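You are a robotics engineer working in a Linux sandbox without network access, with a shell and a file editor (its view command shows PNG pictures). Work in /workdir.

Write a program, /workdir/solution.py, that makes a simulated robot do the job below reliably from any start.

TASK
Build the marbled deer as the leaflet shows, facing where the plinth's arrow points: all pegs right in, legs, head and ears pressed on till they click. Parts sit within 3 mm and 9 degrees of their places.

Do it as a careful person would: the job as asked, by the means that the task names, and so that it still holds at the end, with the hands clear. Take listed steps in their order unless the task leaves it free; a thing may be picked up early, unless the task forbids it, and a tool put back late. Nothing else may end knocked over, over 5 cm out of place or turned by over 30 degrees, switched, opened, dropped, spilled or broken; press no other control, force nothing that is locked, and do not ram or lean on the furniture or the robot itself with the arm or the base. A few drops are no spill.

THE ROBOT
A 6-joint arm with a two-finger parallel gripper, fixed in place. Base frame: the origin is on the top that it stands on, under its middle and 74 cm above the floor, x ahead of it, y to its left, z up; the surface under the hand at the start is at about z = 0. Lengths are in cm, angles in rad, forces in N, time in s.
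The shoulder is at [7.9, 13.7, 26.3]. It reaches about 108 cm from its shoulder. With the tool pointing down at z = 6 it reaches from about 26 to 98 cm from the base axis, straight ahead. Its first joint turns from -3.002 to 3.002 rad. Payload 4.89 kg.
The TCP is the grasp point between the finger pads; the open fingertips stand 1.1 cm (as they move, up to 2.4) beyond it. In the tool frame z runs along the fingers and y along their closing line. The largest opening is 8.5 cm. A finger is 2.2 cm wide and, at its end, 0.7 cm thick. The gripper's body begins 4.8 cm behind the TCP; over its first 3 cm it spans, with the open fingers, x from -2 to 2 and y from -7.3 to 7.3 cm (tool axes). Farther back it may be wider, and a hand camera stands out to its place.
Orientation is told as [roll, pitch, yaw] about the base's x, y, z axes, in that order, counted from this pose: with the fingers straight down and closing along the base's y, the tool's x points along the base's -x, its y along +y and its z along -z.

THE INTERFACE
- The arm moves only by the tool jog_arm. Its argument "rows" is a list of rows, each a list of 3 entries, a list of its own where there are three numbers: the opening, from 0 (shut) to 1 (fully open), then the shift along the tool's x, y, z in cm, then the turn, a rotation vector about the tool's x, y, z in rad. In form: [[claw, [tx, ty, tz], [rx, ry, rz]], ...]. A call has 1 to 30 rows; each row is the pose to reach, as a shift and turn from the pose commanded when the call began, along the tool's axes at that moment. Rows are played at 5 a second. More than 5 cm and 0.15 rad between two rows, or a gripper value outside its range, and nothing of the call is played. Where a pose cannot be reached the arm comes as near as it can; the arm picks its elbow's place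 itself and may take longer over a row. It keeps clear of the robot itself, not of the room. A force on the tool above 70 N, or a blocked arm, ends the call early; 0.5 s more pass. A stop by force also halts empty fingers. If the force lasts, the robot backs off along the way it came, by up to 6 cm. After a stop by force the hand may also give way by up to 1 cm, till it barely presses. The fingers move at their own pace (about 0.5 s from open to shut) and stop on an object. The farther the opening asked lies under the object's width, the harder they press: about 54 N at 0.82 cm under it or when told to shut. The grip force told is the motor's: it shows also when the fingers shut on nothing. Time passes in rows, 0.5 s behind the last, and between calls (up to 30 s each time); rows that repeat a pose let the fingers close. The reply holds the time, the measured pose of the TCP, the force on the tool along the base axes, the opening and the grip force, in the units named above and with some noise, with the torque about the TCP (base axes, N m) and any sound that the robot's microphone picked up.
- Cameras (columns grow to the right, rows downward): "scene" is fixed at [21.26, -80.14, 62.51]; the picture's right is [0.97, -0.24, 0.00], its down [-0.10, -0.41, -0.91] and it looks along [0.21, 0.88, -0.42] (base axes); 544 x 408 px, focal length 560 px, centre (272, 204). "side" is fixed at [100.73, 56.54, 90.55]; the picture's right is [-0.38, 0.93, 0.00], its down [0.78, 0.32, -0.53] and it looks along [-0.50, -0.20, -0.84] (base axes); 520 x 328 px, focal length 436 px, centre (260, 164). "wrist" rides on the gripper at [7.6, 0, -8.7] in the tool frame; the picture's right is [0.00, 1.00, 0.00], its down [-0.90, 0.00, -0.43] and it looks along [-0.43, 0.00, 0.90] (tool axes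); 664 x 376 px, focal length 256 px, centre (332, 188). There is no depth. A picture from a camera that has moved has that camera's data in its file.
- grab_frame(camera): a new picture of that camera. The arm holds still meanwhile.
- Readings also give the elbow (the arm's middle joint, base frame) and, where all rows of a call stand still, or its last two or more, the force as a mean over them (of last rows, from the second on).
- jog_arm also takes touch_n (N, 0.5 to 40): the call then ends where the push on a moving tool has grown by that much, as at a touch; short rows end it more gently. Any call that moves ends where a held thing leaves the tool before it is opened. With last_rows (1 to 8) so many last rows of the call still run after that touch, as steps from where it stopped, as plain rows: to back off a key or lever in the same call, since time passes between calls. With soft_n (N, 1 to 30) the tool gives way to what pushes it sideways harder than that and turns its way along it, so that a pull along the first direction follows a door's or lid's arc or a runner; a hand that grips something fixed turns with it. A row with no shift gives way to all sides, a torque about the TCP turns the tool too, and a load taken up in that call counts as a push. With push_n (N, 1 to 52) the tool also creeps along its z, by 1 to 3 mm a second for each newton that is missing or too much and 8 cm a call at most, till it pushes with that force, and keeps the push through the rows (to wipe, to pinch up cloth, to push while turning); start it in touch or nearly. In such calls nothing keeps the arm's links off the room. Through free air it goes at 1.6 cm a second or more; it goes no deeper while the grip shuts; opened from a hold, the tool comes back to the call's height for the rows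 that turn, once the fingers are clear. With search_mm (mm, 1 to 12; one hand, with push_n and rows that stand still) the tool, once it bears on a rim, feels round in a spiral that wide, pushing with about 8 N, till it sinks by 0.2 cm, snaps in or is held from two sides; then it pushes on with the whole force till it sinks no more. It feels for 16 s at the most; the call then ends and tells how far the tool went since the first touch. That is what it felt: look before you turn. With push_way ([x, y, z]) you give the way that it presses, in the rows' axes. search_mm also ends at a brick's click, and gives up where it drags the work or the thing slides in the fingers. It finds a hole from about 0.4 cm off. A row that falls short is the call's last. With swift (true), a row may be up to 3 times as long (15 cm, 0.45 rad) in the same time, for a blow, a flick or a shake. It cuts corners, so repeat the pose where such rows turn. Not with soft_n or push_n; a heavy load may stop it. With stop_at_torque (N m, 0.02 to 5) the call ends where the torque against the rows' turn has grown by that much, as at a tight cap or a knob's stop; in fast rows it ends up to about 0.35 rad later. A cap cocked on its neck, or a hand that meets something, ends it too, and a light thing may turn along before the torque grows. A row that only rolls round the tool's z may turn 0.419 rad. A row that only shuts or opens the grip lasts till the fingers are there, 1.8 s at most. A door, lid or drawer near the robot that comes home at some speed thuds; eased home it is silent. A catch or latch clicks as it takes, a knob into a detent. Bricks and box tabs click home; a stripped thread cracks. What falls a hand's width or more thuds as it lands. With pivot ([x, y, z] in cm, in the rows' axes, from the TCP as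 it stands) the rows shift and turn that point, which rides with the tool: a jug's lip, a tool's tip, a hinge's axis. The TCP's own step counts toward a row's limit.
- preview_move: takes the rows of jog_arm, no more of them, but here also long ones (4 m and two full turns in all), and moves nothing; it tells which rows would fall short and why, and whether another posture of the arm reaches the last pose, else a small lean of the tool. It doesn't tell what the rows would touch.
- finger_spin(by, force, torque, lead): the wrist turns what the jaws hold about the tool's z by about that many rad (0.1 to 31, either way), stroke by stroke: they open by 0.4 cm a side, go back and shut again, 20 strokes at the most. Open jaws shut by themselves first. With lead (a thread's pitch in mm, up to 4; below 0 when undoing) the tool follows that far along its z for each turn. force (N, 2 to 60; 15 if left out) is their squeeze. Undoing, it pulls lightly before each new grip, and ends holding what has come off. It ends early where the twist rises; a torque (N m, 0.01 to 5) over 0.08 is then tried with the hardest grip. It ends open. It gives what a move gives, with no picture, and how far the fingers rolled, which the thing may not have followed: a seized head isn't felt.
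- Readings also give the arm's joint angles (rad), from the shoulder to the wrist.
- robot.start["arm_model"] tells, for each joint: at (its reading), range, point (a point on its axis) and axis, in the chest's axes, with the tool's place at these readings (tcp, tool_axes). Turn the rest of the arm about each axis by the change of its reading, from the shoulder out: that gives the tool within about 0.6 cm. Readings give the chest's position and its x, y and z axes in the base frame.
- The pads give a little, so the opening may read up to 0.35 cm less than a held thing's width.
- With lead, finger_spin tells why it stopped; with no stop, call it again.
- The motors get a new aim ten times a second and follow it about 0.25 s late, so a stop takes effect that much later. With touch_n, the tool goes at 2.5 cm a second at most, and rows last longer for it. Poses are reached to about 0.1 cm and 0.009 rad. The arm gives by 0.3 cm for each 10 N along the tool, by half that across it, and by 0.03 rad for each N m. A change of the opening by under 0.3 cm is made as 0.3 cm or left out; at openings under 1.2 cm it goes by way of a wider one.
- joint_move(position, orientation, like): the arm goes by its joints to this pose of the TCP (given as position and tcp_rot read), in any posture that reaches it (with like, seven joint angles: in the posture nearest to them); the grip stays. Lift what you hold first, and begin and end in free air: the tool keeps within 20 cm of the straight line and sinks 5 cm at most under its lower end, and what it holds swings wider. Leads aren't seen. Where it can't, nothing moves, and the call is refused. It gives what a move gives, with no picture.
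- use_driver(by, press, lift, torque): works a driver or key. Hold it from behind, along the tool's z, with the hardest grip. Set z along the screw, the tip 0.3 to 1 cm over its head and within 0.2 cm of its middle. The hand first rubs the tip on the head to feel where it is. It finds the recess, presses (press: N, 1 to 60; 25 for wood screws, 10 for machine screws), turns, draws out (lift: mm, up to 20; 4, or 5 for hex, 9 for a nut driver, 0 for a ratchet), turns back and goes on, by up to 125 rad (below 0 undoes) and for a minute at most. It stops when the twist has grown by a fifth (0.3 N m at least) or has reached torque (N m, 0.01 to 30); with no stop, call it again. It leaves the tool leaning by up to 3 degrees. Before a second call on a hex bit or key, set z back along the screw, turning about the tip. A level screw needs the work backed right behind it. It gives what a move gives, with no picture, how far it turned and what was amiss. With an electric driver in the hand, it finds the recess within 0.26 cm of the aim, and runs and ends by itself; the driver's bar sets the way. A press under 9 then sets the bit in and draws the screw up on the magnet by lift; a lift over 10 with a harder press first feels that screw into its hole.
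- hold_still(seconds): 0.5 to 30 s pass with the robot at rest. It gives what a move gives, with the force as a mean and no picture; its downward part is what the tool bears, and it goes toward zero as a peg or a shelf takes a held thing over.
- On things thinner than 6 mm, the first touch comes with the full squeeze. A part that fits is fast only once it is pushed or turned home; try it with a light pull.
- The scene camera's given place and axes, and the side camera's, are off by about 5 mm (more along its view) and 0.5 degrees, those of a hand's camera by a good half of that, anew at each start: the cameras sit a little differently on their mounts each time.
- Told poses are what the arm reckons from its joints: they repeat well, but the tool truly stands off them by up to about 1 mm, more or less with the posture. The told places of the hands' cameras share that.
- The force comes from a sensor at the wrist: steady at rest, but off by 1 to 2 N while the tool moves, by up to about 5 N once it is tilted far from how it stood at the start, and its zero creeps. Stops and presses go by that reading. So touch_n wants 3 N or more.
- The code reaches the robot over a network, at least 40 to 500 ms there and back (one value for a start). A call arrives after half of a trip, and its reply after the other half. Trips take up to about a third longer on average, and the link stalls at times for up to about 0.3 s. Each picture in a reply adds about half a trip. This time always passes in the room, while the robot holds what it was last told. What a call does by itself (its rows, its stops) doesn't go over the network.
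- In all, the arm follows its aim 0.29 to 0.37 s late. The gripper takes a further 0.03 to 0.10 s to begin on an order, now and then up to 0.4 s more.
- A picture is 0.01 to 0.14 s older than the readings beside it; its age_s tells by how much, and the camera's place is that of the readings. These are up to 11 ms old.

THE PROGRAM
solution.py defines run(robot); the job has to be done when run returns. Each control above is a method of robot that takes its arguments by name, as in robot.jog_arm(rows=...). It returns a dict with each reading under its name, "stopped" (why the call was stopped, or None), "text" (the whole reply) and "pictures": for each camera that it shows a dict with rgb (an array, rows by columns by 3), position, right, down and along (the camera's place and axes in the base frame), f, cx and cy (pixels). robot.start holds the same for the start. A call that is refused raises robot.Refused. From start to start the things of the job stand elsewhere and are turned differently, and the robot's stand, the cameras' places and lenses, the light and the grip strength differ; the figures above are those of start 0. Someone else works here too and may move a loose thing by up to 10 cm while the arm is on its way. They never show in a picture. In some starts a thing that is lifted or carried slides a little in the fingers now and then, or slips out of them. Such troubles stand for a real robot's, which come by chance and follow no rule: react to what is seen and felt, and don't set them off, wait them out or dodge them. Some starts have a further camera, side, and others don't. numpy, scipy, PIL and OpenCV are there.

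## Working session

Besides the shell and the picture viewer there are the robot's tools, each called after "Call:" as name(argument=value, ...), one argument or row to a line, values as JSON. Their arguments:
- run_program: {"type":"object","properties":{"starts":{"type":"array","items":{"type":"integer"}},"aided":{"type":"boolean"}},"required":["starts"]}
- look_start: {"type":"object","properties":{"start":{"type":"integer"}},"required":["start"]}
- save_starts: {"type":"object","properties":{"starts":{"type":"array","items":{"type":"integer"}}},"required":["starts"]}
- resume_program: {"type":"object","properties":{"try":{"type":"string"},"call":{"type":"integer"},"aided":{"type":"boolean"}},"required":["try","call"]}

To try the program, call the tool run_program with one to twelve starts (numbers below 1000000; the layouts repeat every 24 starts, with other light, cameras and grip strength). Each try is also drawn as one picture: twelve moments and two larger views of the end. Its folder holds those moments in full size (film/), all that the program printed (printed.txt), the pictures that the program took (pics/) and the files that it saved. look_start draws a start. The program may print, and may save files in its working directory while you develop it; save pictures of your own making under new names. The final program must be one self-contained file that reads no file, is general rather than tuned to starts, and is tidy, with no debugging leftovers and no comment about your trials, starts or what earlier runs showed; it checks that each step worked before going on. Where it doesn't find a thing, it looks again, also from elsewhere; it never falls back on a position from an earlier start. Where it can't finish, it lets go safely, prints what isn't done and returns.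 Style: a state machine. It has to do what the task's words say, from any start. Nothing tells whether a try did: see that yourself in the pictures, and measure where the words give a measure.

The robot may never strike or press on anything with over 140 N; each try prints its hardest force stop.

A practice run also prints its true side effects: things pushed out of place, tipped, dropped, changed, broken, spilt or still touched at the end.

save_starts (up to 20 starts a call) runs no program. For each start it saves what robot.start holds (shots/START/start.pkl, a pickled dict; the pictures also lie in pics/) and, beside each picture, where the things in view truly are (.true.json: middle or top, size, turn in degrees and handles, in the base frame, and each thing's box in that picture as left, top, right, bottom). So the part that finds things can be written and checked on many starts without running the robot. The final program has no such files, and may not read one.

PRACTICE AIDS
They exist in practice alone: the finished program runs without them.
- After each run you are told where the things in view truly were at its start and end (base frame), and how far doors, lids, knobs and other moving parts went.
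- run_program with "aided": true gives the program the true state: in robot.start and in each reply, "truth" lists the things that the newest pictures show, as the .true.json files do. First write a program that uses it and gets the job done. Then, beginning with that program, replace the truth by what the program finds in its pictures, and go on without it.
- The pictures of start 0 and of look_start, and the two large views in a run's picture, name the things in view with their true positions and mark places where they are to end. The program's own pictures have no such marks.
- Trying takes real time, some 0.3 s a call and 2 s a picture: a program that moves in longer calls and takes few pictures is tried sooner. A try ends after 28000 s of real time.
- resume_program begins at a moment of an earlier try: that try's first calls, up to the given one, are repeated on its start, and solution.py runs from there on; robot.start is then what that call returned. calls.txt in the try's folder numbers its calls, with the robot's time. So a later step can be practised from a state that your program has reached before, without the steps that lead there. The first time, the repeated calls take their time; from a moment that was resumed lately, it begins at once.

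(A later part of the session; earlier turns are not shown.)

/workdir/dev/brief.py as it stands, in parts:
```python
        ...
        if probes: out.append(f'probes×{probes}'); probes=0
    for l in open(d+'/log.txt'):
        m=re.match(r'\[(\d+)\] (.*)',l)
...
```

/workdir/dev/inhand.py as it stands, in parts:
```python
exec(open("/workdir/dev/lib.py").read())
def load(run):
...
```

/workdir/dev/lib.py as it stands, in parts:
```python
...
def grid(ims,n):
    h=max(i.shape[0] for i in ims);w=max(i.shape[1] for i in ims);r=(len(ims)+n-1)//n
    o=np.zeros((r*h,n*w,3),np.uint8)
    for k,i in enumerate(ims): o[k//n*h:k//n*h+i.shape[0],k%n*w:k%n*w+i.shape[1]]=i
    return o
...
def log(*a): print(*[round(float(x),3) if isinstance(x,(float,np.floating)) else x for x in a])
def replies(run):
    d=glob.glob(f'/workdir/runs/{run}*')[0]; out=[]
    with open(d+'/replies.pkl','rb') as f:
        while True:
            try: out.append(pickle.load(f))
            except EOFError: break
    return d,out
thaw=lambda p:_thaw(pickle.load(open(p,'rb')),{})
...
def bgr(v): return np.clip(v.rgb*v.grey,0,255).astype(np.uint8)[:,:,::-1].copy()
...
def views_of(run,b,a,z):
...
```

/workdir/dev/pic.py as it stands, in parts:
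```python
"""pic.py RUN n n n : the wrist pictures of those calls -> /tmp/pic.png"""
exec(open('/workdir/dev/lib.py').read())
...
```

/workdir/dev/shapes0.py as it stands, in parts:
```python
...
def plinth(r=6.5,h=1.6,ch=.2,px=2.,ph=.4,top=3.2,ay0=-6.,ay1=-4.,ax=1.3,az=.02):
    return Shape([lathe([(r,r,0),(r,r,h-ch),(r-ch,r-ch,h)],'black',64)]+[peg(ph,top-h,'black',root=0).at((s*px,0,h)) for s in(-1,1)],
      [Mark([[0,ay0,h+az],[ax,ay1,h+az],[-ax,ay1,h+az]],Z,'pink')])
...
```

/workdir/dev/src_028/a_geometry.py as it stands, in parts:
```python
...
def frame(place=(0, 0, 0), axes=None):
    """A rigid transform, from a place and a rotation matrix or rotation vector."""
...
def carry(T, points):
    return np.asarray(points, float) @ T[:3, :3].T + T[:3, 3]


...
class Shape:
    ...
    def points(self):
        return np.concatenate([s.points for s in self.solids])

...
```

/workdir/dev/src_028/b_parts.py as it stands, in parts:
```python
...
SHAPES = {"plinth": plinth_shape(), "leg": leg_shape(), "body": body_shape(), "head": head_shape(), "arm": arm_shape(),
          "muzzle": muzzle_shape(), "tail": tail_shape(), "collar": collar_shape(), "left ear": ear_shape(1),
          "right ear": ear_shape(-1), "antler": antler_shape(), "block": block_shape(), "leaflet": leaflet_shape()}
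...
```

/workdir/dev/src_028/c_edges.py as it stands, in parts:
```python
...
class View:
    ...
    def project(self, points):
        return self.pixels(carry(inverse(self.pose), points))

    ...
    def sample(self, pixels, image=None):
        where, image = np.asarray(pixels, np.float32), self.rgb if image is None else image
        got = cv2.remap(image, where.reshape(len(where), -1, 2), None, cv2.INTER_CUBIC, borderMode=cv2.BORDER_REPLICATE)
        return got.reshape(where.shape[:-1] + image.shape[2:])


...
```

```bash
cd /workdir; cat > /tmp/t.py <<'E'
exec(open('/workdir/dev/lib.py').read())
ims=[]
for d in sorted(glob.glob('/workdir/runs/02[3-8]_*')):
    run=os.path.basename(d); ks=sorted(glob.glob(d+'/k*.pkl'))
    if not ks or not os.path.exists(d+'/replies.pkl'): continue
    ns=[int(l[1:l.index(']')]) for l in open(d+'/log.txt') if '] camera' in l]
    if len(ns)<2: continue
    b=thaw(ks[0]); P=b.table.plinth@frame(axes=Z*np.pi*('143' in run))
    V=views_of(run,b,ns[1]-16,ns[1])[-4:]
    c=carry(P,SHAPES['plinth'].marks[0].points.mean(0)); o=carry(P,[0,4.6,1.66])
    A=np.array([v.sample(v.project(np.array([[c,o]])))[0] for v in V]); L=np.log(A+.06)
    print(run[4:],A[:,0].mean(0).round(2),A[:,1].mean(0).round(2),'r-g',(L[:,0,0]-L[:,0,1]).round(2),'b-g',(L[:,0,2]-L[:,0,1]).round(2),'bare r-g',(L[:,1,0]-L[:,1,1]).max().round(2))
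    if '123' in run or '143' in run: ims+=[bgr(v) for v in V[:2]]
cv2.imwrite('/tmp/pic.png',grid(ims,2))
E
OMP_NUM_THREADS=1 python3 /tmp/t.py
```

```text
start101 [1.54 0.56 0.97] [0.43 0.44 0.48] r-g [0.94 0.89 0.94 1.  ] b-g [0.48 0.46 0.53 0.54] bare r-g -0.01
start96 [1.6  0.63 1.03] [0.36 0.39 0.42] r-g [0.89 0.78 1.   0.89] b-g [0.43 0.41 0.54 0.47] bare r-g -0.03
start120 [1.45 0.57 0.93] [0.28 0.29 0.31] r-g [0.85 0.76 0.93 0.96] b-g [0.41 0.38 0.49 0.51] bare r-g -0.02
start121 [1.52 0.6  0.99] [0.42 0.43 0.47] r-g [0.88 0.86 0.84 0.92] b-g [0.47 0.47 0.45 0.49] bare r-g -0.01
start125 [1.6  0.64 1.07] [0.44 0.45 0.49] r-g [0.9  0.89 0.84 0.85] b-g [0.48 0.46 0.5  0.47] bare r-g -0.01
start126 [1.53 0.62 1.01] [0.43 0.44 0.49] r-g [0.88 0.87 0.79 0.88] b-g [0.47 0.47 0.41 0.5 ] bare r-g 0.0
start122 [1.67 0.63 1.06] [0.43 0.45 0.49] r-g [0.9  0.92 0.93 0.94] b-g [0.46 0.48 0.49 0.51] bare r-g -0.02
start123 [0.67 0.44 0.57] [0.78 0.78 0.78] r-g [ 0.01 -0.01 -0.03  0.93] b-g [0.1  0.09 0.11 0.5 ] bare r-g 0.02
start124 [1.57 0.66 1.05] [0.37 0.37 0.41] r-g [0.92 0.93 0.61 0.85] b-g [0.51 0.48 0.33 0.47] bare r-g -0.0
start128 [1.52 0.59 0.97] [0.44 0.46 0.5 ] r-g [0.85 0.85 0.89 0.93] b-g [0.45 0.42 0.46 0.5 ] bare r-g -0.03
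start129 [1.36 0.49 0.83] [0.48 0.49 0.53] r-g [0.91 0.99 0.96 0.96] b-g [0.47 0.49 0.47 0.5 ] bare r-g -0.01
start130 [1.56 0.63 1.02] [0.41 0.43 0.47] r-g [0.72 0.89 0.94 0.91] b-g [0.37 0.47 0.47 0.48] bare r-g -0.02
start131 [1.57 0.61 1.02] [0.38 0.39 0.43] r-g [0.9  0.75 0.98 0.96] b-g [0.48 0.39 0.55 0.52] bare r-g -0.0
start132 [1.7  0.68 1.13] [0.51 0.53 0.58] r-g [0.87 0.79 0.87 0.96] b-g [0.46 0.43 0.49 0.53] bare r-g 0.01
start122 [1.66 0.63 1.05] [0.44 0.45 0.49] r-g [0.9  0.93 0.91 0.93] b-g [0.46 0.49 0.48 0.5 ] bare r-g -0.01
start127 [1.43 0.66 1.03] [0.38 0.39 0.43] r-g [0.65 0.63 0.83 0.82] b-g [0.41 0.33 0.46 0.48] bare r-g -0.02
start130 [1.49 0.56 0.94] [0.46 0.47 0.52] r-g [0.95 0.87 0.94 0.91] b-g [0.5  0.42 0.48 0.5 ] bare r-g 0.0
start132 [1.69 0.66 1.11] [0.5  0.53 0.57] r-g [0.91 0.82 0.86 0.96] b-g [0.47 0.42 0.5  0.53] bare r-g 0.0
start134 [1.49 0.64 1.05] [0.39 0.4  0.44] r-g [0.61 0.89 0.96 0.78] b-g [0.4  0.48 0.51 0.47] bare r-g 0.0
start135 [1.48 0.67 1.07] [0.45 0.46 0.49] r-g [0.74 0.75 0.72 0.78] b-g [0.44 0.44 0.42 0.46] bare r-g 0.0
start136 [1.5  0.61 0.99] [0.32 0.33 0.36] r-g [0.87 0.69 0.87 0.95] b-g [0.47 0.36 0.43 0.5 ] bare r-g 0.0
start137 [1.54 0.65 1.04] [0.4  0.41 0.44] r-g [0.87 0.87 0.67 0.9 ] b-g [0.45 0.48 0.36 0.49] bare r-g 0.0
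start138 [1.2  0.4  0.71] [0.49 0.51 0.56] r-g [0.99 1.07 0.98 1.01] b-g [0.5  0.56 0.49 0.53] bare r-g -0.03
start139 [1.45 0.57 0.93] [0.45 0.46 0.5 ] r-g [0.93 0.81 0.89 0.89] b-g [0.48 0.42 0.46 0.48] bare r-g -0.0
start140 [1.44 0.53 0.9 ] [0.47 0.47 0.52] r-g [0.94 0.92 0.95 0.91] b-g [0.47 0.48 0.51 0.47] bare r-g 0.0
start141 [1.37 0.54 0.88] [0.42 0.44 0.47] r-g [0.93 0.74 0.89 0.9 ] b-g [0.49 0.36 0.45 0.47] bare r-g -0.02
start142 [1.59 0.66 1.06] [0.42 0.43 0.47] r-g [0.85 0.7  0.88 0.94] b-g [0.46 0.35 0.49 0.51] bare r-g -0.0
start143 [1.41 0.53 0.89] [0.41 0.42 0.45] r-g [0.88 0.85 0.94 0.97] b-g [0.45 0.43 0.5  0.52] bare r-g 0.01
```

View /tmp/pic.png

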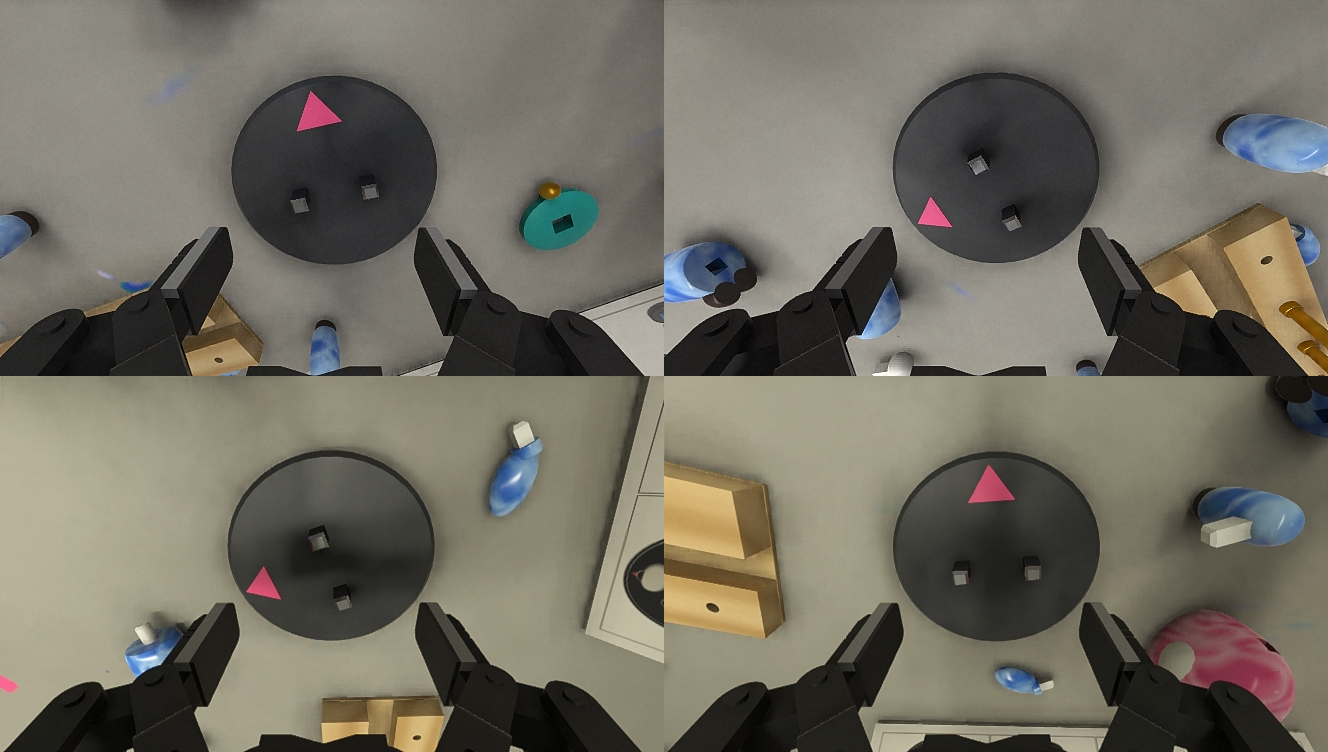

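```bash
cd /workdir; grep -E "camera|TROUBLE|plinth" runs/026_start123/log.txt | cut -c1-160 | head
```

```text
[27] plinth 0.645 [18.021 54.895  0.892] leaflet 0.784 3.757
[49] camera [ 0.334  0.2    0.255  0.002  0.002 -0.001] plinth 0.947 [17.935 54.796  0.017]
[90] camera [ 0.34   0.177  0.199 -0.001  0.001 -0.001] plinth 0.063 [14.932 54.733 -0.037]
[90] TROUBLE survey the plinth can't be made out
[117] plinth 0.744 [ 8.566 54.639  0.992] leaflet 0.575 4.148
[139] camera [ 0.318  0.188  0.264  0.002  0.003 -0.003] plinth 0.939 [ 8.54  54.558  0.009]
[184] camera [ 0.354  0.209  0.286  0.003  0.001 -0.001] plinth 0.934 [ 8.535 54.552  0.005]
[382] TROUBLE examine the arm is no longer where it was
```

```bash
cd /workdir; cat > /tmp/pu.py <<'E'
import glob,re,collections
D=collections.defaultdict(list)
for d in sorted(glob.glob('/workdir/runs/02[3-8]_*')):
    try: L=open(d+'/log.txt').read().splitlines()
    except: continue
    step='';cur=[]
    for l in L:
        m=re.match(r'\[(\d+)\] (.*)',l)
        if not m: continue
        n,t=m.groups()
        if t.startswith('====='): step=[w for w in t.split()[1:] if not w.isdigit() and w!='EARLY'][-1]
        if t.startswith('touch '): last=float(t.split()[2])
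        if t.startswith('push '): cur=cur or ['%.2f'%last]; cur.append('%.2f'%float(t.split()[2]))
        elif 'snap' in t and (cur or 1): cur=cur or ['%.2f'%last]; cur.append('*')
        elif cur and (t.startswith('CHECK') or t.startswith('TROUBLE')):
            D[step].append((d[-12:],n,cur)); cur=[]
for k,v in D.items():
    print(k,len(v))
    for d,n,c in v:
        pre=[float(x) for x in (c[:c.index('*')] if '*' in c else c)]
        if (min(pre)<-0.2 or '*' not in c) and '143' not in d: print('  ',d,n,*c)
E
python3 /tmp/pu.py
```

```text
leg 65
   025_start121 162 1.12 1.11 1.06 0.94 0.88 0.82
head 27
ear 48
   028_start140 857 0.38 -0.81 -2.21 -2.40 -3.72 -9.25
```

```bash
cd /workdir; ls; ls dev dev/src; wc -l dev/src/*; cat dev/ed.py
```

```text
dev
mont.py
pics
runs
shots
solution.py
start0
tab.py
dev:
base.py
brief.py
build.py
bundle.py
cases.py
collect.py
devkit.py
eargrips.py
ed.py
fitshape.py
inhand.py
lateral.py
lib.py
main_aided.py
main_collect.py
main_dev.py
main_survey.py
main_x.py
objs.pkl
old_builder.py
params.pkl
params1.pkl
pic.py
shapes0.py
shapes1.py
sheet.py
show.py
src
src_020
src_026
src_027
src_028
t.py
t2.py
t3.py
tri.py

dev/src:
a_geometry.py
b_parts.py
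c_edges.py
d_fit.py
e_arm.py
f_hand.py
g_grasps.py
h_recognise.py
head.py
i_survey.py
j_table.py
k_scout.py
l_builder.py
   204 dev/src/a_geometry.py
   140 dev/src/b_parts.py
   190 dev/src/c_edges.py
    80 dev/src/d_fit.py
   266 dev/src/e_arm.py
   141 dev/src/f_hand.py
   250 dev/src/g_grasps.py
   232 dev/src/h_recognise.py
    12 dev/src/head.py
   123 dev/src/i_survey.py
   143 dev/src/j_table.py
   286 dev/src/k_scout.py
   557 dev/src/l_builder.py
  2624 total
def sub(f,a,b,n=1):
    import glob
    p=glob.glob(f'/workdir/dev/src/{f}_*.py')[0]; s=open(p).read(); assert s.count(a)>=1,(f,a); assert n==0 or s.count(a)==n,(f,a,s.count(a)); open(p,'w').write(s.replace(a,b))
def swap(f,name,new):
    """replaces a def (or method) by name"""
    import glob,re
    p=glob.glob(f'/workdir/dev/src/{f}_*.py')[0]; L=open(p).read().split('\n')
    i=[k for k,l in enumerate(L) if re.match(rf'\s*def {name}\(',l)]; assert len(i)==1,(name,i); i=i[0]
    ind=len(L[i])-len(L[i].lstrip()); j=i+1
    while j<len(L) and (not L[j].strip() or len(L[j])-len(L[j].lstrip())>ind): j+=1
    while not L[j-1].strip(): j-=1
    L[i:j]=new.strip('\n').split('\n') if new.strip() else []; open(p,'w').write('\n'.join(L))
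```

```bash
cd /workdir; cat dev/src/l_builder.py | head -520
```

```text
# ---------------------------------------------------------------- the builder

AS_GRIPPED = np.array([0.025, 0.025, 0.025, 0.03, 0.015, 0.04])
IN_HAND = np.array([0.1, 0.03, 0.1, 0.04, 0.1, 0.08])
SLID_IN_HAND = np.array([0.25, 0.04, 0.25, 0.08, 0.15, 0.08])
FLUSH = np.array([1, 1.6, 1, 0.1, 1, 0.1])
PLAY_IN_FIT = np.array([0.06, 0.06, 0.05, 0.015, 0.015, 0.03])
LOOSE_IN_FIT = np.array([0.3, 0.3, 0.3, 0.1, 0.1, 0.1])
GIVE, CAUGHT, ENTERED = 0.025, 0.07, 0.22
MOST_TROUBLES, MOST_GRIPS, MOST_EARLY_GRIPS, MOST_PROBES, MOST_PRESSES = 14, 18, 5, 18, 4


class Builder(Scout):
    """The state machine: each state does one thing, checks it, and returns the next state."""

    def __init__(self, robot):
        super().__init__(robot)
        self.ready = self.engaged = False
        self.step = self.part = self.grasp = self.gripped = self.seat = self.stop = self.focus = None
        self.options, self.views, self.failed, self.unsure = [], [], [], set()
        self.troubles, self.grips, self.presses = Counter(), Counter(), Counter()
        self.aims = self.reviews = self.clicks_at_grip = 0

    def run(self, state):
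        while state is not None:
            try:
                state = state()
            except Exception as trouble:
                name = self.step.name if self.step else "survey"
                print(f"{name}: {trouble}")
                log("TROUBLE", state.__name__, trouble if isinstance(trouble, Trouble) else _tb.format_exc()[-600:])
                self.troubles[name] += 1
                state = None if state == self.finish else self.recover if self.troubles[name] < MOST_TROUBLES else self.finish
        left = [step.name for step in STEPS if step.name not in self.table.built or step.name in self.unsure]
        print("Not done: " + ", ".join(left) if left else "The deer is built.")

    # ------------------------------------------------------------ states

    def survey(self):
        table = self.table
        views = self.find_fixtures()
        around = self.calibrate(21, [])
        self.focus = table.plinth[:3, 3]
        self.search(views + around, self.focus, 0.45)
        if table.missing(0):
            self.look_again(self.focus, 0.3)
        self.wary = False
        self.calibrate(16, around)
        self.ready = True
        return self.choose

    def choose(self):
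        """Takes up the next step of the leaflet and its part; but first any part that would be hemmed in by its turn."""
        table = self.table
        due = table.due()
        if not due:
            return self.review
        keep(self, due[0].name)
        ahead = itertools.product(reversed(due[1:]), table.things) if len(due) == len(STEPS) else ()
        step, hemmed = next(((step, part) for step, part in ahead if part.kind == step.kind and self.needs_moving(part, step)), (due[0], None))
        if step is not self.step:
            self.step, self.failed = step, []
            log("=====", step.name, "EARLY" if hemmed else "", round(_time.time() - _STATE['t0']))
        if self.grips[step.name] >= MOST_GRIPS:
            return self.finish
        parts = [part for part in table.like(step.kind) if part.kind == step.kind or part.score < 1 or self.troubles[step.name] % 3 == 2]
        if not parts:
            raise Trouble(f"the {step.kind} is not in sight")
        self.part = hemmed or min(parts, key=lambda part: (part.kind != step.kind, part.snags, np.linalg.norm(part.place - table.plinth[:3, 3])))
        return self.examine

    def examine(self):
        self.focus = self.part.place
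        self.views = self.inspect(self.part)
        if self.part.kind != self.step.kind:
            return self.choose
        return self.plan if self.step is self.table.due()[0] else self.forestall

    def forestall(self):
        """Plans to move a part, ahead of its turn, out of where it would be hemmed in."""
        part, step, table = self.part, self.step, self.table
        if not self.needs_moving(part, step):
            return self.choose
        options, solids = self.grasps_to_try(True), table.solids(part) + table.growth(step)
        to_seat = seat_costs(options, table.plinth @ SEATS[step.name], step, solids)
        _, self.stop, self.options = stopover(part, options, pick_costs(options, part.lying, table.solids(part)), to_seat, table.free_spots(part), solids)
        return self.pick if self.options else self.nudge

    def plan(self):
        """Finds a grasp that takes the part straight to its seat, or else to a place to take it anew."""
        part, step, table = self.part, self.step, self.table
        solids = table.solids(part)
        for spare in (False, True):
            options = self.grasps_to_try(spare)
            to_pick, to_seat = pick_costs(options, part.lying, solids), seat_costs(options, table.seat(step), step, solids)
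            self.options, self.stop = ranked(options, own_costs(options) + to_pick + to_seat), None
            direct = self.options[0].cost if self.options else np.inf
            if direct < 5 + part.stopovers:
                return self.pick
        cost, pose, firsts = stopover(part, options, to_pick, to_seat, table.free_spots(part), solids)
        log("stopover", direct, cost, pose is not None and pose[2].round(2))
        if cost + 2 * part.stopovers < direct:
            self.options, self.stop = firsts, pose
        return self.pick if self.options and part.snags < 3 else self.nudge

    def nudge(self):
        """Pushes a part that can't be grasped as it lies to where there is more room."""
        hand, part, table = self.hand, self.part, self.table
        self.grips[self.step.name] += 1
        solids = table.solids(part)
        for pose, shift in itertools.islice(shoves(part, solids, solids + table.growth(self.step), table.plinth[:3, 3]), 6):
            if self.travel(pose @ frame(-Z * 4), SHOVE_WIDTH, [pose, shifted(pose, shift)]):
                break
        else:
            part.snags, part.at_ease = part.snags + 1, True
            if self.options or self.step is not table.due()[0]:
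                return self.pick if self.options else self.choose
            raise Trouble(f"the {part.kind} can be neither grasped nor pushed as it lies")
        log("nudge", shift, lean(pose))
        hand.settle(pose @ frame(-Z * 4))
        self.engaged, start = True, pose[:3, 3]
        if not hand.feel((pose - hand.aim)[:3, 3], 5, 0.25) or apart(hand.pose, pose)[0] < 0.3:
            hand.feel(shift, 8, 0.4)
            part.pose = shifted(part.pose, unit(shift) * max((hand.pose[:3, 3] - start) @ unit(shift) - 1.0, 0))
            hand.move(shifted(hand.aim, -0.3 * unit(shift)))
        self.withdraw()
        part.score, part.snags = 0.0, 0
        return self.examine

    def pick(self):
        hand = self.hand
        self.part.snags += 1
        self.grip(self.part, self.options, self.table.solids(self.part))
        self.table.things.remove(self.part)
        hand.move(shifted(hand.aim, Z * 3), 0.5)
        self.views, self.aims = [self.look()], 0
        self.find_in_hand(self.views[0])
        return self.aim if self.stop is None else self.set_down

    def set_down(self):
        hand, part = self.hand, self.part
        self.carry_to(shifted(self.stop @ inverse(self.held.pose), Z * 2.5))
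        self.find_in_hand(self.look())
        hand.settle(shifted(self.stop @ inverse(self.held.pose), Z * 0.5))
        hand.feel(-Z * 0.7, 3.5, 0.06)
        part.pose, part.score, part.snags, part.stopovers = hand.pose @ self.held.pose, 0.0, 0, part.stopovers + 1
        self.table.things.append(part)
        self.let_go()
        self.failed = []
        return self.examine

    def aim(self):
        """Brings the part before its seat, and measures the part and the seat from there."""
        hand, step, table = self.hand, self.step, self.table
        self.seat = table.seat(step)
        self.carry_to(self.hand_at(step.depth + 2.0))
        views = []
        before = hand.aim
        for pose in self.seat_viewpoints():
            hand.go(straight(hand.aim, before) + straight(before, pose))
            views.append(self.look())
        self.find_in_hand(views[-1])
        self.find_seat(views)
        hand.go(straight(hand.aim, before) + straight(before, self.hand_at(step.depth + 2.0)))
        hand.settle(self.hand_at(step.depth + 0.5))
        views.append(self.look())
        self.find_in_hand(views[-1])
        self.find_seat(views)
        if clearance(self.hand_at(0), hand_balls(hand.width), table.solids())[0] < -0.25:
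            raise Trouble(f"the {step.kind} sits so in the fingers that they would be in the way")
        return self.insert

    def insert(self):
        """Feels for the socket, where it was seen and then round about, and works the part in where it catches."""
        hand, step = self.hand, self.step
        hand.settle(self.hand_at(step.depth + 0.35))
        rim = self.slide_in()
        shifts, deepest, wiggles = self.probes(rim - step.depth), self.short_of(), self.wiggles()
        for _ in range(MOST_PROBES):
            if self.is_in(rim):
                break
            hand.move(self.drawn_back(hand.aim, rim + 0.3), 0.3)
            pose = wiggles.pop(0) if wiggles and deepest < rim - CAUGHT else shifted(self.hand_at(0), shifts.pop(0))
            log("probe", twist(self.seat, self.drawn_back(pose, 0) @ self.held.pose).round(2))
            hand.settle(self.drawn_back(pose, rim + 0.3))
            self.slide_in(rim)
            rim = max(rim, self.short_of())
            if self.short_of() < deepest - CAUGHT:
                deepest, wiggles = self.short_of(), self.wiggles()
        if not self.is_in(rim):
            self.aims += 1
            hand.move(self.drawn_back(hand.aim, step.depth + 2.0), 0.3)
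            if self.aims < 2:
                return self.aim
            raise Trouble(f"the {step.name} does not go in")
        self.unsure.add(step.name)
        self.table.built[step.name] = self.table.built[step.onto] @ step.seat
        return self.push_home

    def push_home(self):
        """Presses a part that clicks until it does, and lets go."""
        hand, step = self.hand, self.step
        before = self.clicks_at_grip
        for force in (20, 30, 38, 45, 52) if step.clicks else ():
            if hand.clicks == before:
                hand.push(self.way(), force, 12)
                log("push", force, self.short_of())
        if hand.clicks > before or not step.clicks:
            self.unsure.discard(step.name)
        self.let_go()
        return self.check

    def check(self):
        """Measures how the part sits."""
        step, table = self.step, self.table
        place, views = carry(table.seat(step), SHAPES[step.kind].middle), [self.look()]
        screens = table.surroundings() + table.deer_solids(step.name)
        for slant in (0.5, 0.6, 0.3):
            views.append(self.look_at(place, 14 + SHAPES[step.kind].radius, views, slant, screens))
            result = self.measure(step, views)
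            if result.score > SURE and self.sits_well(step, result):
                break
        return self.settle_up(step, result) or self.choose

    def press(self):
        """Takes hold of a part that is not right in, and pushes it home."""
        step, table = self.step, self.table
        self.presses[step.name] += 1
        self.seat = table.seat(step)
        part, solids = Thing(step.kind, table.plinth @ table.built[step.name]), table.surroundings() + table.deer_solids(step.name)
        options = grasps(step.kind)
        costs = own_costs(options) + sum(seat_costs(options, pose, step, solids, False) for pose in (part.pose, self.seat))
        self.grip(part, ranked(options, costs), solids)
        self.slide_in(step.depth)
        return self.push_home

    def poke(self):
        """Pushes a level peg right in with the shut fingertips, which leaves it free to find its own line."""
        hand, step, table = self.hand, self.step, self.table
        self.presses[step.name] += 1
        self.seat, shape = table.seat(step), SHAPES[step.kind]
        way, back = self.way(), step.peg - step.way * (9 - first_hit(shape.solids, step.peg - 9 * step.way, step.way[None])[0])
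        place = carry(table.plinth @ table.built[step.name], back)
        run_up = (carry(self.seat, back) - place) @ way + 0.8
        poses = pokes(place + way * (run_up - 0.8), way)
        gaps = clearance(poses, hand_balls(0), table.surroundings() + table.deer_solids(step.name))
        poses = [pose for pose in poses[gaps > 0.6] if clearance(shifted(pose, -way * run_up), hand_balls(0), table.solids())[0] > 0.4]
        pose = next((pose for pose in poses[:10] if self.travel(shifted(pose, -way * (run_up + 1.5)), 0, [pose])), None)
        if pose is None:
            return self.press
        hand.settle(shifted(pose, -way * run_up))
        self.engaged = True
        hand.feel(way * (run_up + 0.25), 4, 0.05)
        log("poked", (hand.pose - pose)[:3, 3] @ way, hand.reading["force"])
        hand.go(straight(hand.aim, shifted(pose, -way * 0.3), 0.08) + [shifted(pose, -way * 2)])
        self.engaged = False
        self.unsure.discard(step.name)
        return self.check

    def review(self):
        """Looks at the deer from all sides, and goes back to any part that has shifted."""
        table, views = self.table, []
        self.reviews += 1
        for side in np.arange(4) * np.pi / 2 + np.pi / 4:
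            towards = table.plinth[:3, :3] @ turn(Z * side) @ unit([1, 0, -0.6])
            with contextlib.suppress(NoWay):
                views.append(self.look_at(carry(table.plinth, 13 * Z), 25, views, 0.7, table.surroundings(), towards))
        for step in STEPS:
            if self.reviews < 4 and not step.clicks and all(other.onto != step.name for other in STEPS):
                result = self.measure(step, views)
                state = self.settle_up(step, result) if result.seen > 60 else None
                if state:
                    self.step = step
                    return state
        return self.finish

    def recover(self):
        """Frees the hand after a trouble, and finds out how things lie now."""
        hand, table = self.hand, self.table
        if not self.ready:
            table.things = []
            return self.survey
        if self.grasp is not None:
            self.failed.append(self.grasp)
        if self.held is not None and hand.holds and self.step.name not in table.built:
            self.lay_aside()
        if self.held is not None:
            self.focus = hand.pose[:3, 3]
        if self.grasp is not None:
            self.let_go()
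        if self.engaged:
            self.withdraw()
        self.look_again(self.focus, 0.45 if self.troubles[self.step.name] < 3 else 0.3)
        return self.check if self.step.name in table.built and self.step.name in self.unsure else self.choose

    def finish(self):
        """Leaves the hand empty, open and clear."""
        if self.held is not None and self.hand.holds:
            with contextlib.suppress(Trouble):
                self.lay_aside()
        if self.grasp is not None:
            self.let_go()
        self.rise(38)

    # ------------------------------------------------------------ holding a part

    def needs_moving(self, part, step):
        """Whether a part would be hard to pick up at its step, and harder than it is now."""
        table, options = self.table, grasps(part.kind)
        if part.at_ease or self.grips[step.name] + self.troubles[step.name] >= MOST_EARLY_GRIPS:
            return False
        then = (own_costs(options) + pick_costs(options, part.lying, table.foreseen(step, part))).min()
        part.at_ease = then < SPARE or then < (own_costs(options) + pick_costs(options, part.lying, table.solids(part))).min() + 1.5
        log("at ease", part.kind, then, part.at_ease) if then > 2 else None
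        return not part.at_ease

    def grasps_to_try(self, spare):
        """The part's grasps, with or without the spare ones; those like one that has failed cost more."""
        options = grasps(self.part.kind) + [grasp for block in self.table.like("block") for grasp in groove_grasps(self.part, block)]
        return [grasp._replace(cost=grasp.cost + 1.5 * sum(likeness_of(grasp, other) for other in self.failed))
                for grasp in options if spare or grasp.cost < SPARE]

    def grip(self, part, options, screens):
        """Closes the fingers on a part, with the first of these grasps that the hand can get to."""
        hand = self.hand
        self.grips[self.step.name] += 1
        for grasp in options[:12]:
            opening = min(grasp.width + PICK_PLAY, FULL_WIDTH)
            if self.travel(part.pose @ grasp.hand @ frame(-Z * 4), opening, [part.pose @ grasp.hand]):
                break
        else:
            self.failed += options[:12:4]
            raise NoWay(f"there is no way to the {part.kind}")
        log("grasp", round(grasp.cost, 1), "width", grasp.width, "line", grasp.hand[:3, 1].round(1), "along", grasp.hand[:3, 2].round(1), "lean", lean(hand.aim))
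        view = self.look()
        result = fit(part.shape, part.pose, [view], [0.1, 0.1, 0.02, 0.01, 0.01, 0.02], NEAR, screens)
        log("before grip", result.score, result.seen, twist(part.pose, result.pose)[:3])
        snap("pregrasp", [(view, part.shape, result.pose, screens)])
        if result.score < 0.4 and result.seen > 20:
            raise Trouble(f"the {part.kind} is no longer where it was")
        part.pose = result.pose
        goal = part.pose @ grasp.hand
        hand.settle(goal @ frame(-Z * 4))
        self.grasp = grasp
        low = tip_height(goal, grasp.width) < 0.25
        goal = shifted(goal, Z * (0.25 - tip_height(goal, grasp.width)) * low)
        if not self.reach_round(goal, clearance(goal, hand_balls(hand.width), screens, -np.inf)[0] < 0.25):
            raise Trouble(f"the fingers met something on their way round the {part.kind}")
        if low:
            hand.touch_down(grasp.width)
        self.clicks_at_grip = hand.clicks
        hand.set_opening(grasp.width - 1.0, gently=True)
        log("gripped", hand.width - grasp.width)
        if not -0.45 < hand.width - grasp.width < 0.25:
            raise Trouble(f"the fingers did not close on the {part.kind} as they should")
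        inside = inverse(hand.pose) @ part.pose
        squaring = np.cross(inside[:3, :3] @ grasp.hand[:3, 1], Y) * grasp.flush
        self.gripped = frame(carry(inside, grasp.centre) * [1, 0, 1], turn(squaring) @ inside[:3, :3]) @ frame(-grasp.centre)
        self.held = Thing(part.kind, self.gripped)

    def reach_round(self, goal, snug):
        """Feels the open fingers forward to a pose, in a snug place also a little to the sides of it; returns whether they got there."""
        hand = self.hand
        for aside in (0, 0.16, -0.16, 0.32, -0.32) if snug else (0,):
            pose = goal @ frame(X * aside)
            if aside:
                back = pose @ frame(Z * (twist(goal, hand.pose)[2] - 0.5))
                hand.move(hand.aim @ frame(-Z * 0.5))
                hand.settle(back)
            if not hand.feel((pose - hand.aim)[:3, 3], 6, 0.25) or apart(hand.pose, pose)[0] < 0.2:
                return True
            log("met something", aside, twist(pose, hand.pose))
        return False

    def find_in_hand(self, view):
        """Measures how the part sits in the fingers: much as it was gripped, unless it is seen to have slid."""
        held, pivot = self.held, self.grasp.centre
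        deer = self.table.deer([name for name in self.table.built if name != self.step.name]).moved(self.table.plinth)
        views, place = [view.bare.behind(deer.moved(inverse(view.holder)).solids)], carry(self.gripped, pivot)
        if not self.hand.holds:
            raise Trouble(f"the {held.kind} is no longer in the fingers")

        def slide(result):
            return apart(self.gripped @ frame(pivot), result.pose @ frame(pivot))

        def evidence(result):
            return (result.score - 0.45) * result.seen / max(best.seen, 1) - np.dot(slide(result), [0.08, 0.15])

        hold = FLUSH if self.grasp.flush else 1
        best = fit(held.shape, self.gripped, views, AS_GRIPPED * hold, NEAR + FINE, pivot=pivot)
        slid = fit(held.shape, best.pose, views, IN_HAND * hold, NEAR + FINE, prior=self.gripped, pivot=pivot)
        if slid.score < 0.85 or self.aims:
            starts = [frame(place + (x, 0, z), Y * angle) @ frame(-place) @ self.gripped
                      for x, z, angle in itertools.product((-0.4, 0, 0.4), (-0.4, 0, 0.4), (-0.4, -0.2, 0, 0.2, 0.4))]
            far = max((fit(held.shape, start, views, SLID_IN_HAND * hold, (5,) + NEAR, pivot=pivot) for start in starts), key=evidence)
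            slid = far if evidence(far) > evidence(slid) + (0.03 if self.aims else 0.1) else slid
        shift, angle = slide(best)
        log("in hand", best.score, slid.score, evidence(slid) - evidence(best), *[np.r_[carry(T, pivot) - carry(self.gripped, pivot), Rotation.from_matrix(T[:3, :3] @ self.gripped[:3, :3].T).as_rotvec()].round(2) for T in (best.pose, slid.pose)])
        if evidence(slid) > evidence(best) + (-0.03 if shift > 0.13 or angle > 0.1 else 0.03 if self.aims else 0.09):
            log("SLID")
            best, self.gripped = slid, slid.pose
        snap("inhand", [(views[-1], held.shape, best.pose)])
        if best.score < DOUBTFUL - 0.1:
            raise Trouble(f"the {held.kind} can't be made out in the fingers")
        held.pose = best.pose

    def carry_to(self, pose):
        if not self.travel(pose):
            raise NoWay(f"there is no way to carry the {self.held.kind}")

    def lay_aside(self):
        """Lowers what the fingers hold onto a free place on the table."""
        hand = self.hand
        height = 2.5 + 2 * self.held.shape.radius
        poses = [upright(frame(spot, turn(Z * yaw) @ hand.aim[:3, :3]), height) for spot in self.table.free_spots() for yaw in (0, 1.6, -1.6)]
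        if not any(self.travel(pose) for pose in poses):
            raise NoWay(f"there is no place to lay the {self.held.kind} aside")
        hand.feel(Z * (tip_reach(hand.width) + 0.2 - height), 4, 0.2)

    def let_go(self):
        hand = self.hand
        hand.set_opening(max(min(self.grasp.width + RELEASE_PLAY, FULL_WIDTH), hand.opening), gently=True)
        self.held = self.grasp = None
        self.withdraw()

    def withdraw(self):
        """Draws the fingers back along their length, as far as the arm can."""
        self.engaged, poses = False, straight(self.hand.aim, self.hand.aim @ frame(-Z * 4), 0.6)
        poses = list(itertools.compress(poses, posture_margin(joints(np.array(poses))) > -50))
        if poses:
            self.hand.go(poses)

    # ------------------------------------------------------------ fitting a part

    def way(self):
        return self.seat[:3, :3] @ self.step.way

    def hand_at(self, out):
        """The hand's pose with the held part so far out from its seat."""
        return shifted(self.seat, -self.way() * out) @ inverse(self.held.pose)

    def short_of(self):
        """How far the held part still is from its seat."""
        return (self.hand_at(0) - self.hand.pose)[:3, 3] @ self.way()

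    def is_in(self, rim):
        """Whether the held part is so far past the socket's rim that only a push is wanting."""
        return self.short_of() < (rim - ENTERED if self.step.clicks else self.step.depth / 2)

    def drawn_back(self, pose, out):
        """A pose of the hand, shifted along the way until the held part is so far out from its seat."""
        return shifted(pose, self.way() * ((self.hand_at(out) - pose)[:3, 3] @ self.way()))

    def seat_viewpoints(self):
        """Two poses a little to the sides of the hand's, from which the most shows of the deer round the seat."""
        table, here, view = self.table, self.hand.aim, self.views[-1]
        sides = [sign * here[:3, axis] for axis in (0, 1) for sign in (-1, 1)]
        poses = [shifted(here, side * far + Z * up) for side in sides for far in (3, 5.5) for up in (0.5, 3)]
        gaps = [clearance(straight(here, pose, 1.0), self.balls(), table.solids()).min() for pose in poses]
        poses = [pose for pose, gap in zip(poses, gaps) if gap > min(0.6, max(gaps) - 0.1)]
        middle, shown = carry(inverse(table.plinth) @ self.seat, self.held.shape.middle), []
        for pose in poses:
            edges = outline(table.deer(), table.plinth, view.moved(pose @ inverse(view.holder)), table.surroundings())
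            shown.append(np.exp(-np.linalg.norm(edges.points - middle, axis=1) / 3).sum() + 1)
        first = poses[np.argmax(shown)]
        return first, poses[np.argmax([count * apart(pose, first)[0] for pose, count in zip(poses, shown)])]

    def find_deer(self, views, without=None, screens=()):
        """The plinth's pose as the arm reckons it in these views."""
        table = self.table
        shape = table.deer([name for name in table.built if name != without])
        return fit(shape, table.plinth, views, ARM_ERROR, NEAR, table.surroundings() + list(screens), slack=0.07)

    def find_seat(self, views):
        table, step = self.table, self.step
        whole = self.find_deer(views)
        log("deer", whole.score, whole.seen, twist(table.plinth, whole.pose))
        if whole.score < DOUBTFUL:
            raise Trouble("the deer is not as it should be")
        onto = whole.pose @ table.built[step.onto]
        if step.onto != "plinth":
            others = table.deer([name for name in table.built if name != step.onto]).moved(whole.pose).solids
            onto = fit(SHAPES[KINDS[step.onto]], onto, views, PLAY_IN_FIT, FINE, table.surroundings() + others).pose
        snap("seat", [(v, SHAPES[KINDS[step.onto]], onto, table.deer_solids(step.onto)) for v in views[-1:]])
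        self.seat = onto @ step.seat

    def probes(self, early):
        """Shifts at which to feel for a socket whose rim was met that early, likeliest first: a picture tells least along its line of sight."""
        hand, way = self.hand, self.way()
        sight = hand.pose[:3, :3] @ unit(self.held.place - hand.camera.mount[:3, 3])
        doubt = np.linalg.inv(0.08 ** 2 * np.eye(3) + 0.15 ** 2 * np.outer(sight, sight))
        across = self.seat[:3, :3].T[np.abs(self.step.way) < 0.5]
        shifts = [0.16 * np.array(cell) @ across for cell in itertools.product(range(-3, 4), repeat=2) if any(cell)]
        return sorted(shifts, key=lambda shift: (way * early - shift) @ doubt @ (way * early - shift))

    def wiggles(self):
        """The hand's pose, turned a little about the peg or shifted a little across it."""
        step, part = self.step, self.hand.pose @ self.held.pose
        turns = [frame(step.peg, step.way * angle) @ frame(-step.peg) for angle in (0.04, -0.04, 0.08, -0.08)]
        shifts = [frame(side * axis) for axis in np.eye(3)[np.abs(step.way) < 0.5] for side in (0.1, -0.1)]
        return [part @ move @ inverse(self.held.pose) for move in turns[:2] + shifts + turns[2:]]

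    def slide_in(self, rim=None):
        """Feels the held part along its way, harder while it seems to go in; returns how far from the seat the socket's rim lies."""
        hand, step, way = self.hand, self.step, self.way()
        free, near = hand.rest(), 0.35 if step.clicks else 0.12
        for force in (4, 7, 10, 13) if way[2] < -0.5 else (3.5, 5, 6.5, 8):
            hand.feel(way * max((self.hand_at(-0.25) - hand.aim)[:3, 3] @ way, 0.1), force, 0.08)
            felt, short = hand.rest() - free, self.short_of()
            rim = rim or max(short, step.depth - 0.1)
            log("touch", force, short, felt @ self.seat[:3, :3])
            if short < near or hand.clicks > self.clicks_at_grip or force > 4 and short > rim - 0.05:
                break
            aside = felt - way * (felt @ way)
            hand.move(shifted(hand.aim, np.clip(GIVE * aside, -0.1, 0.1)))
        return rim

    def measure(self, step, views):
        """How a built part sits: its pose in the plinth's axes."""
        table, shape = self.table, SHAPES[step.kind]
```

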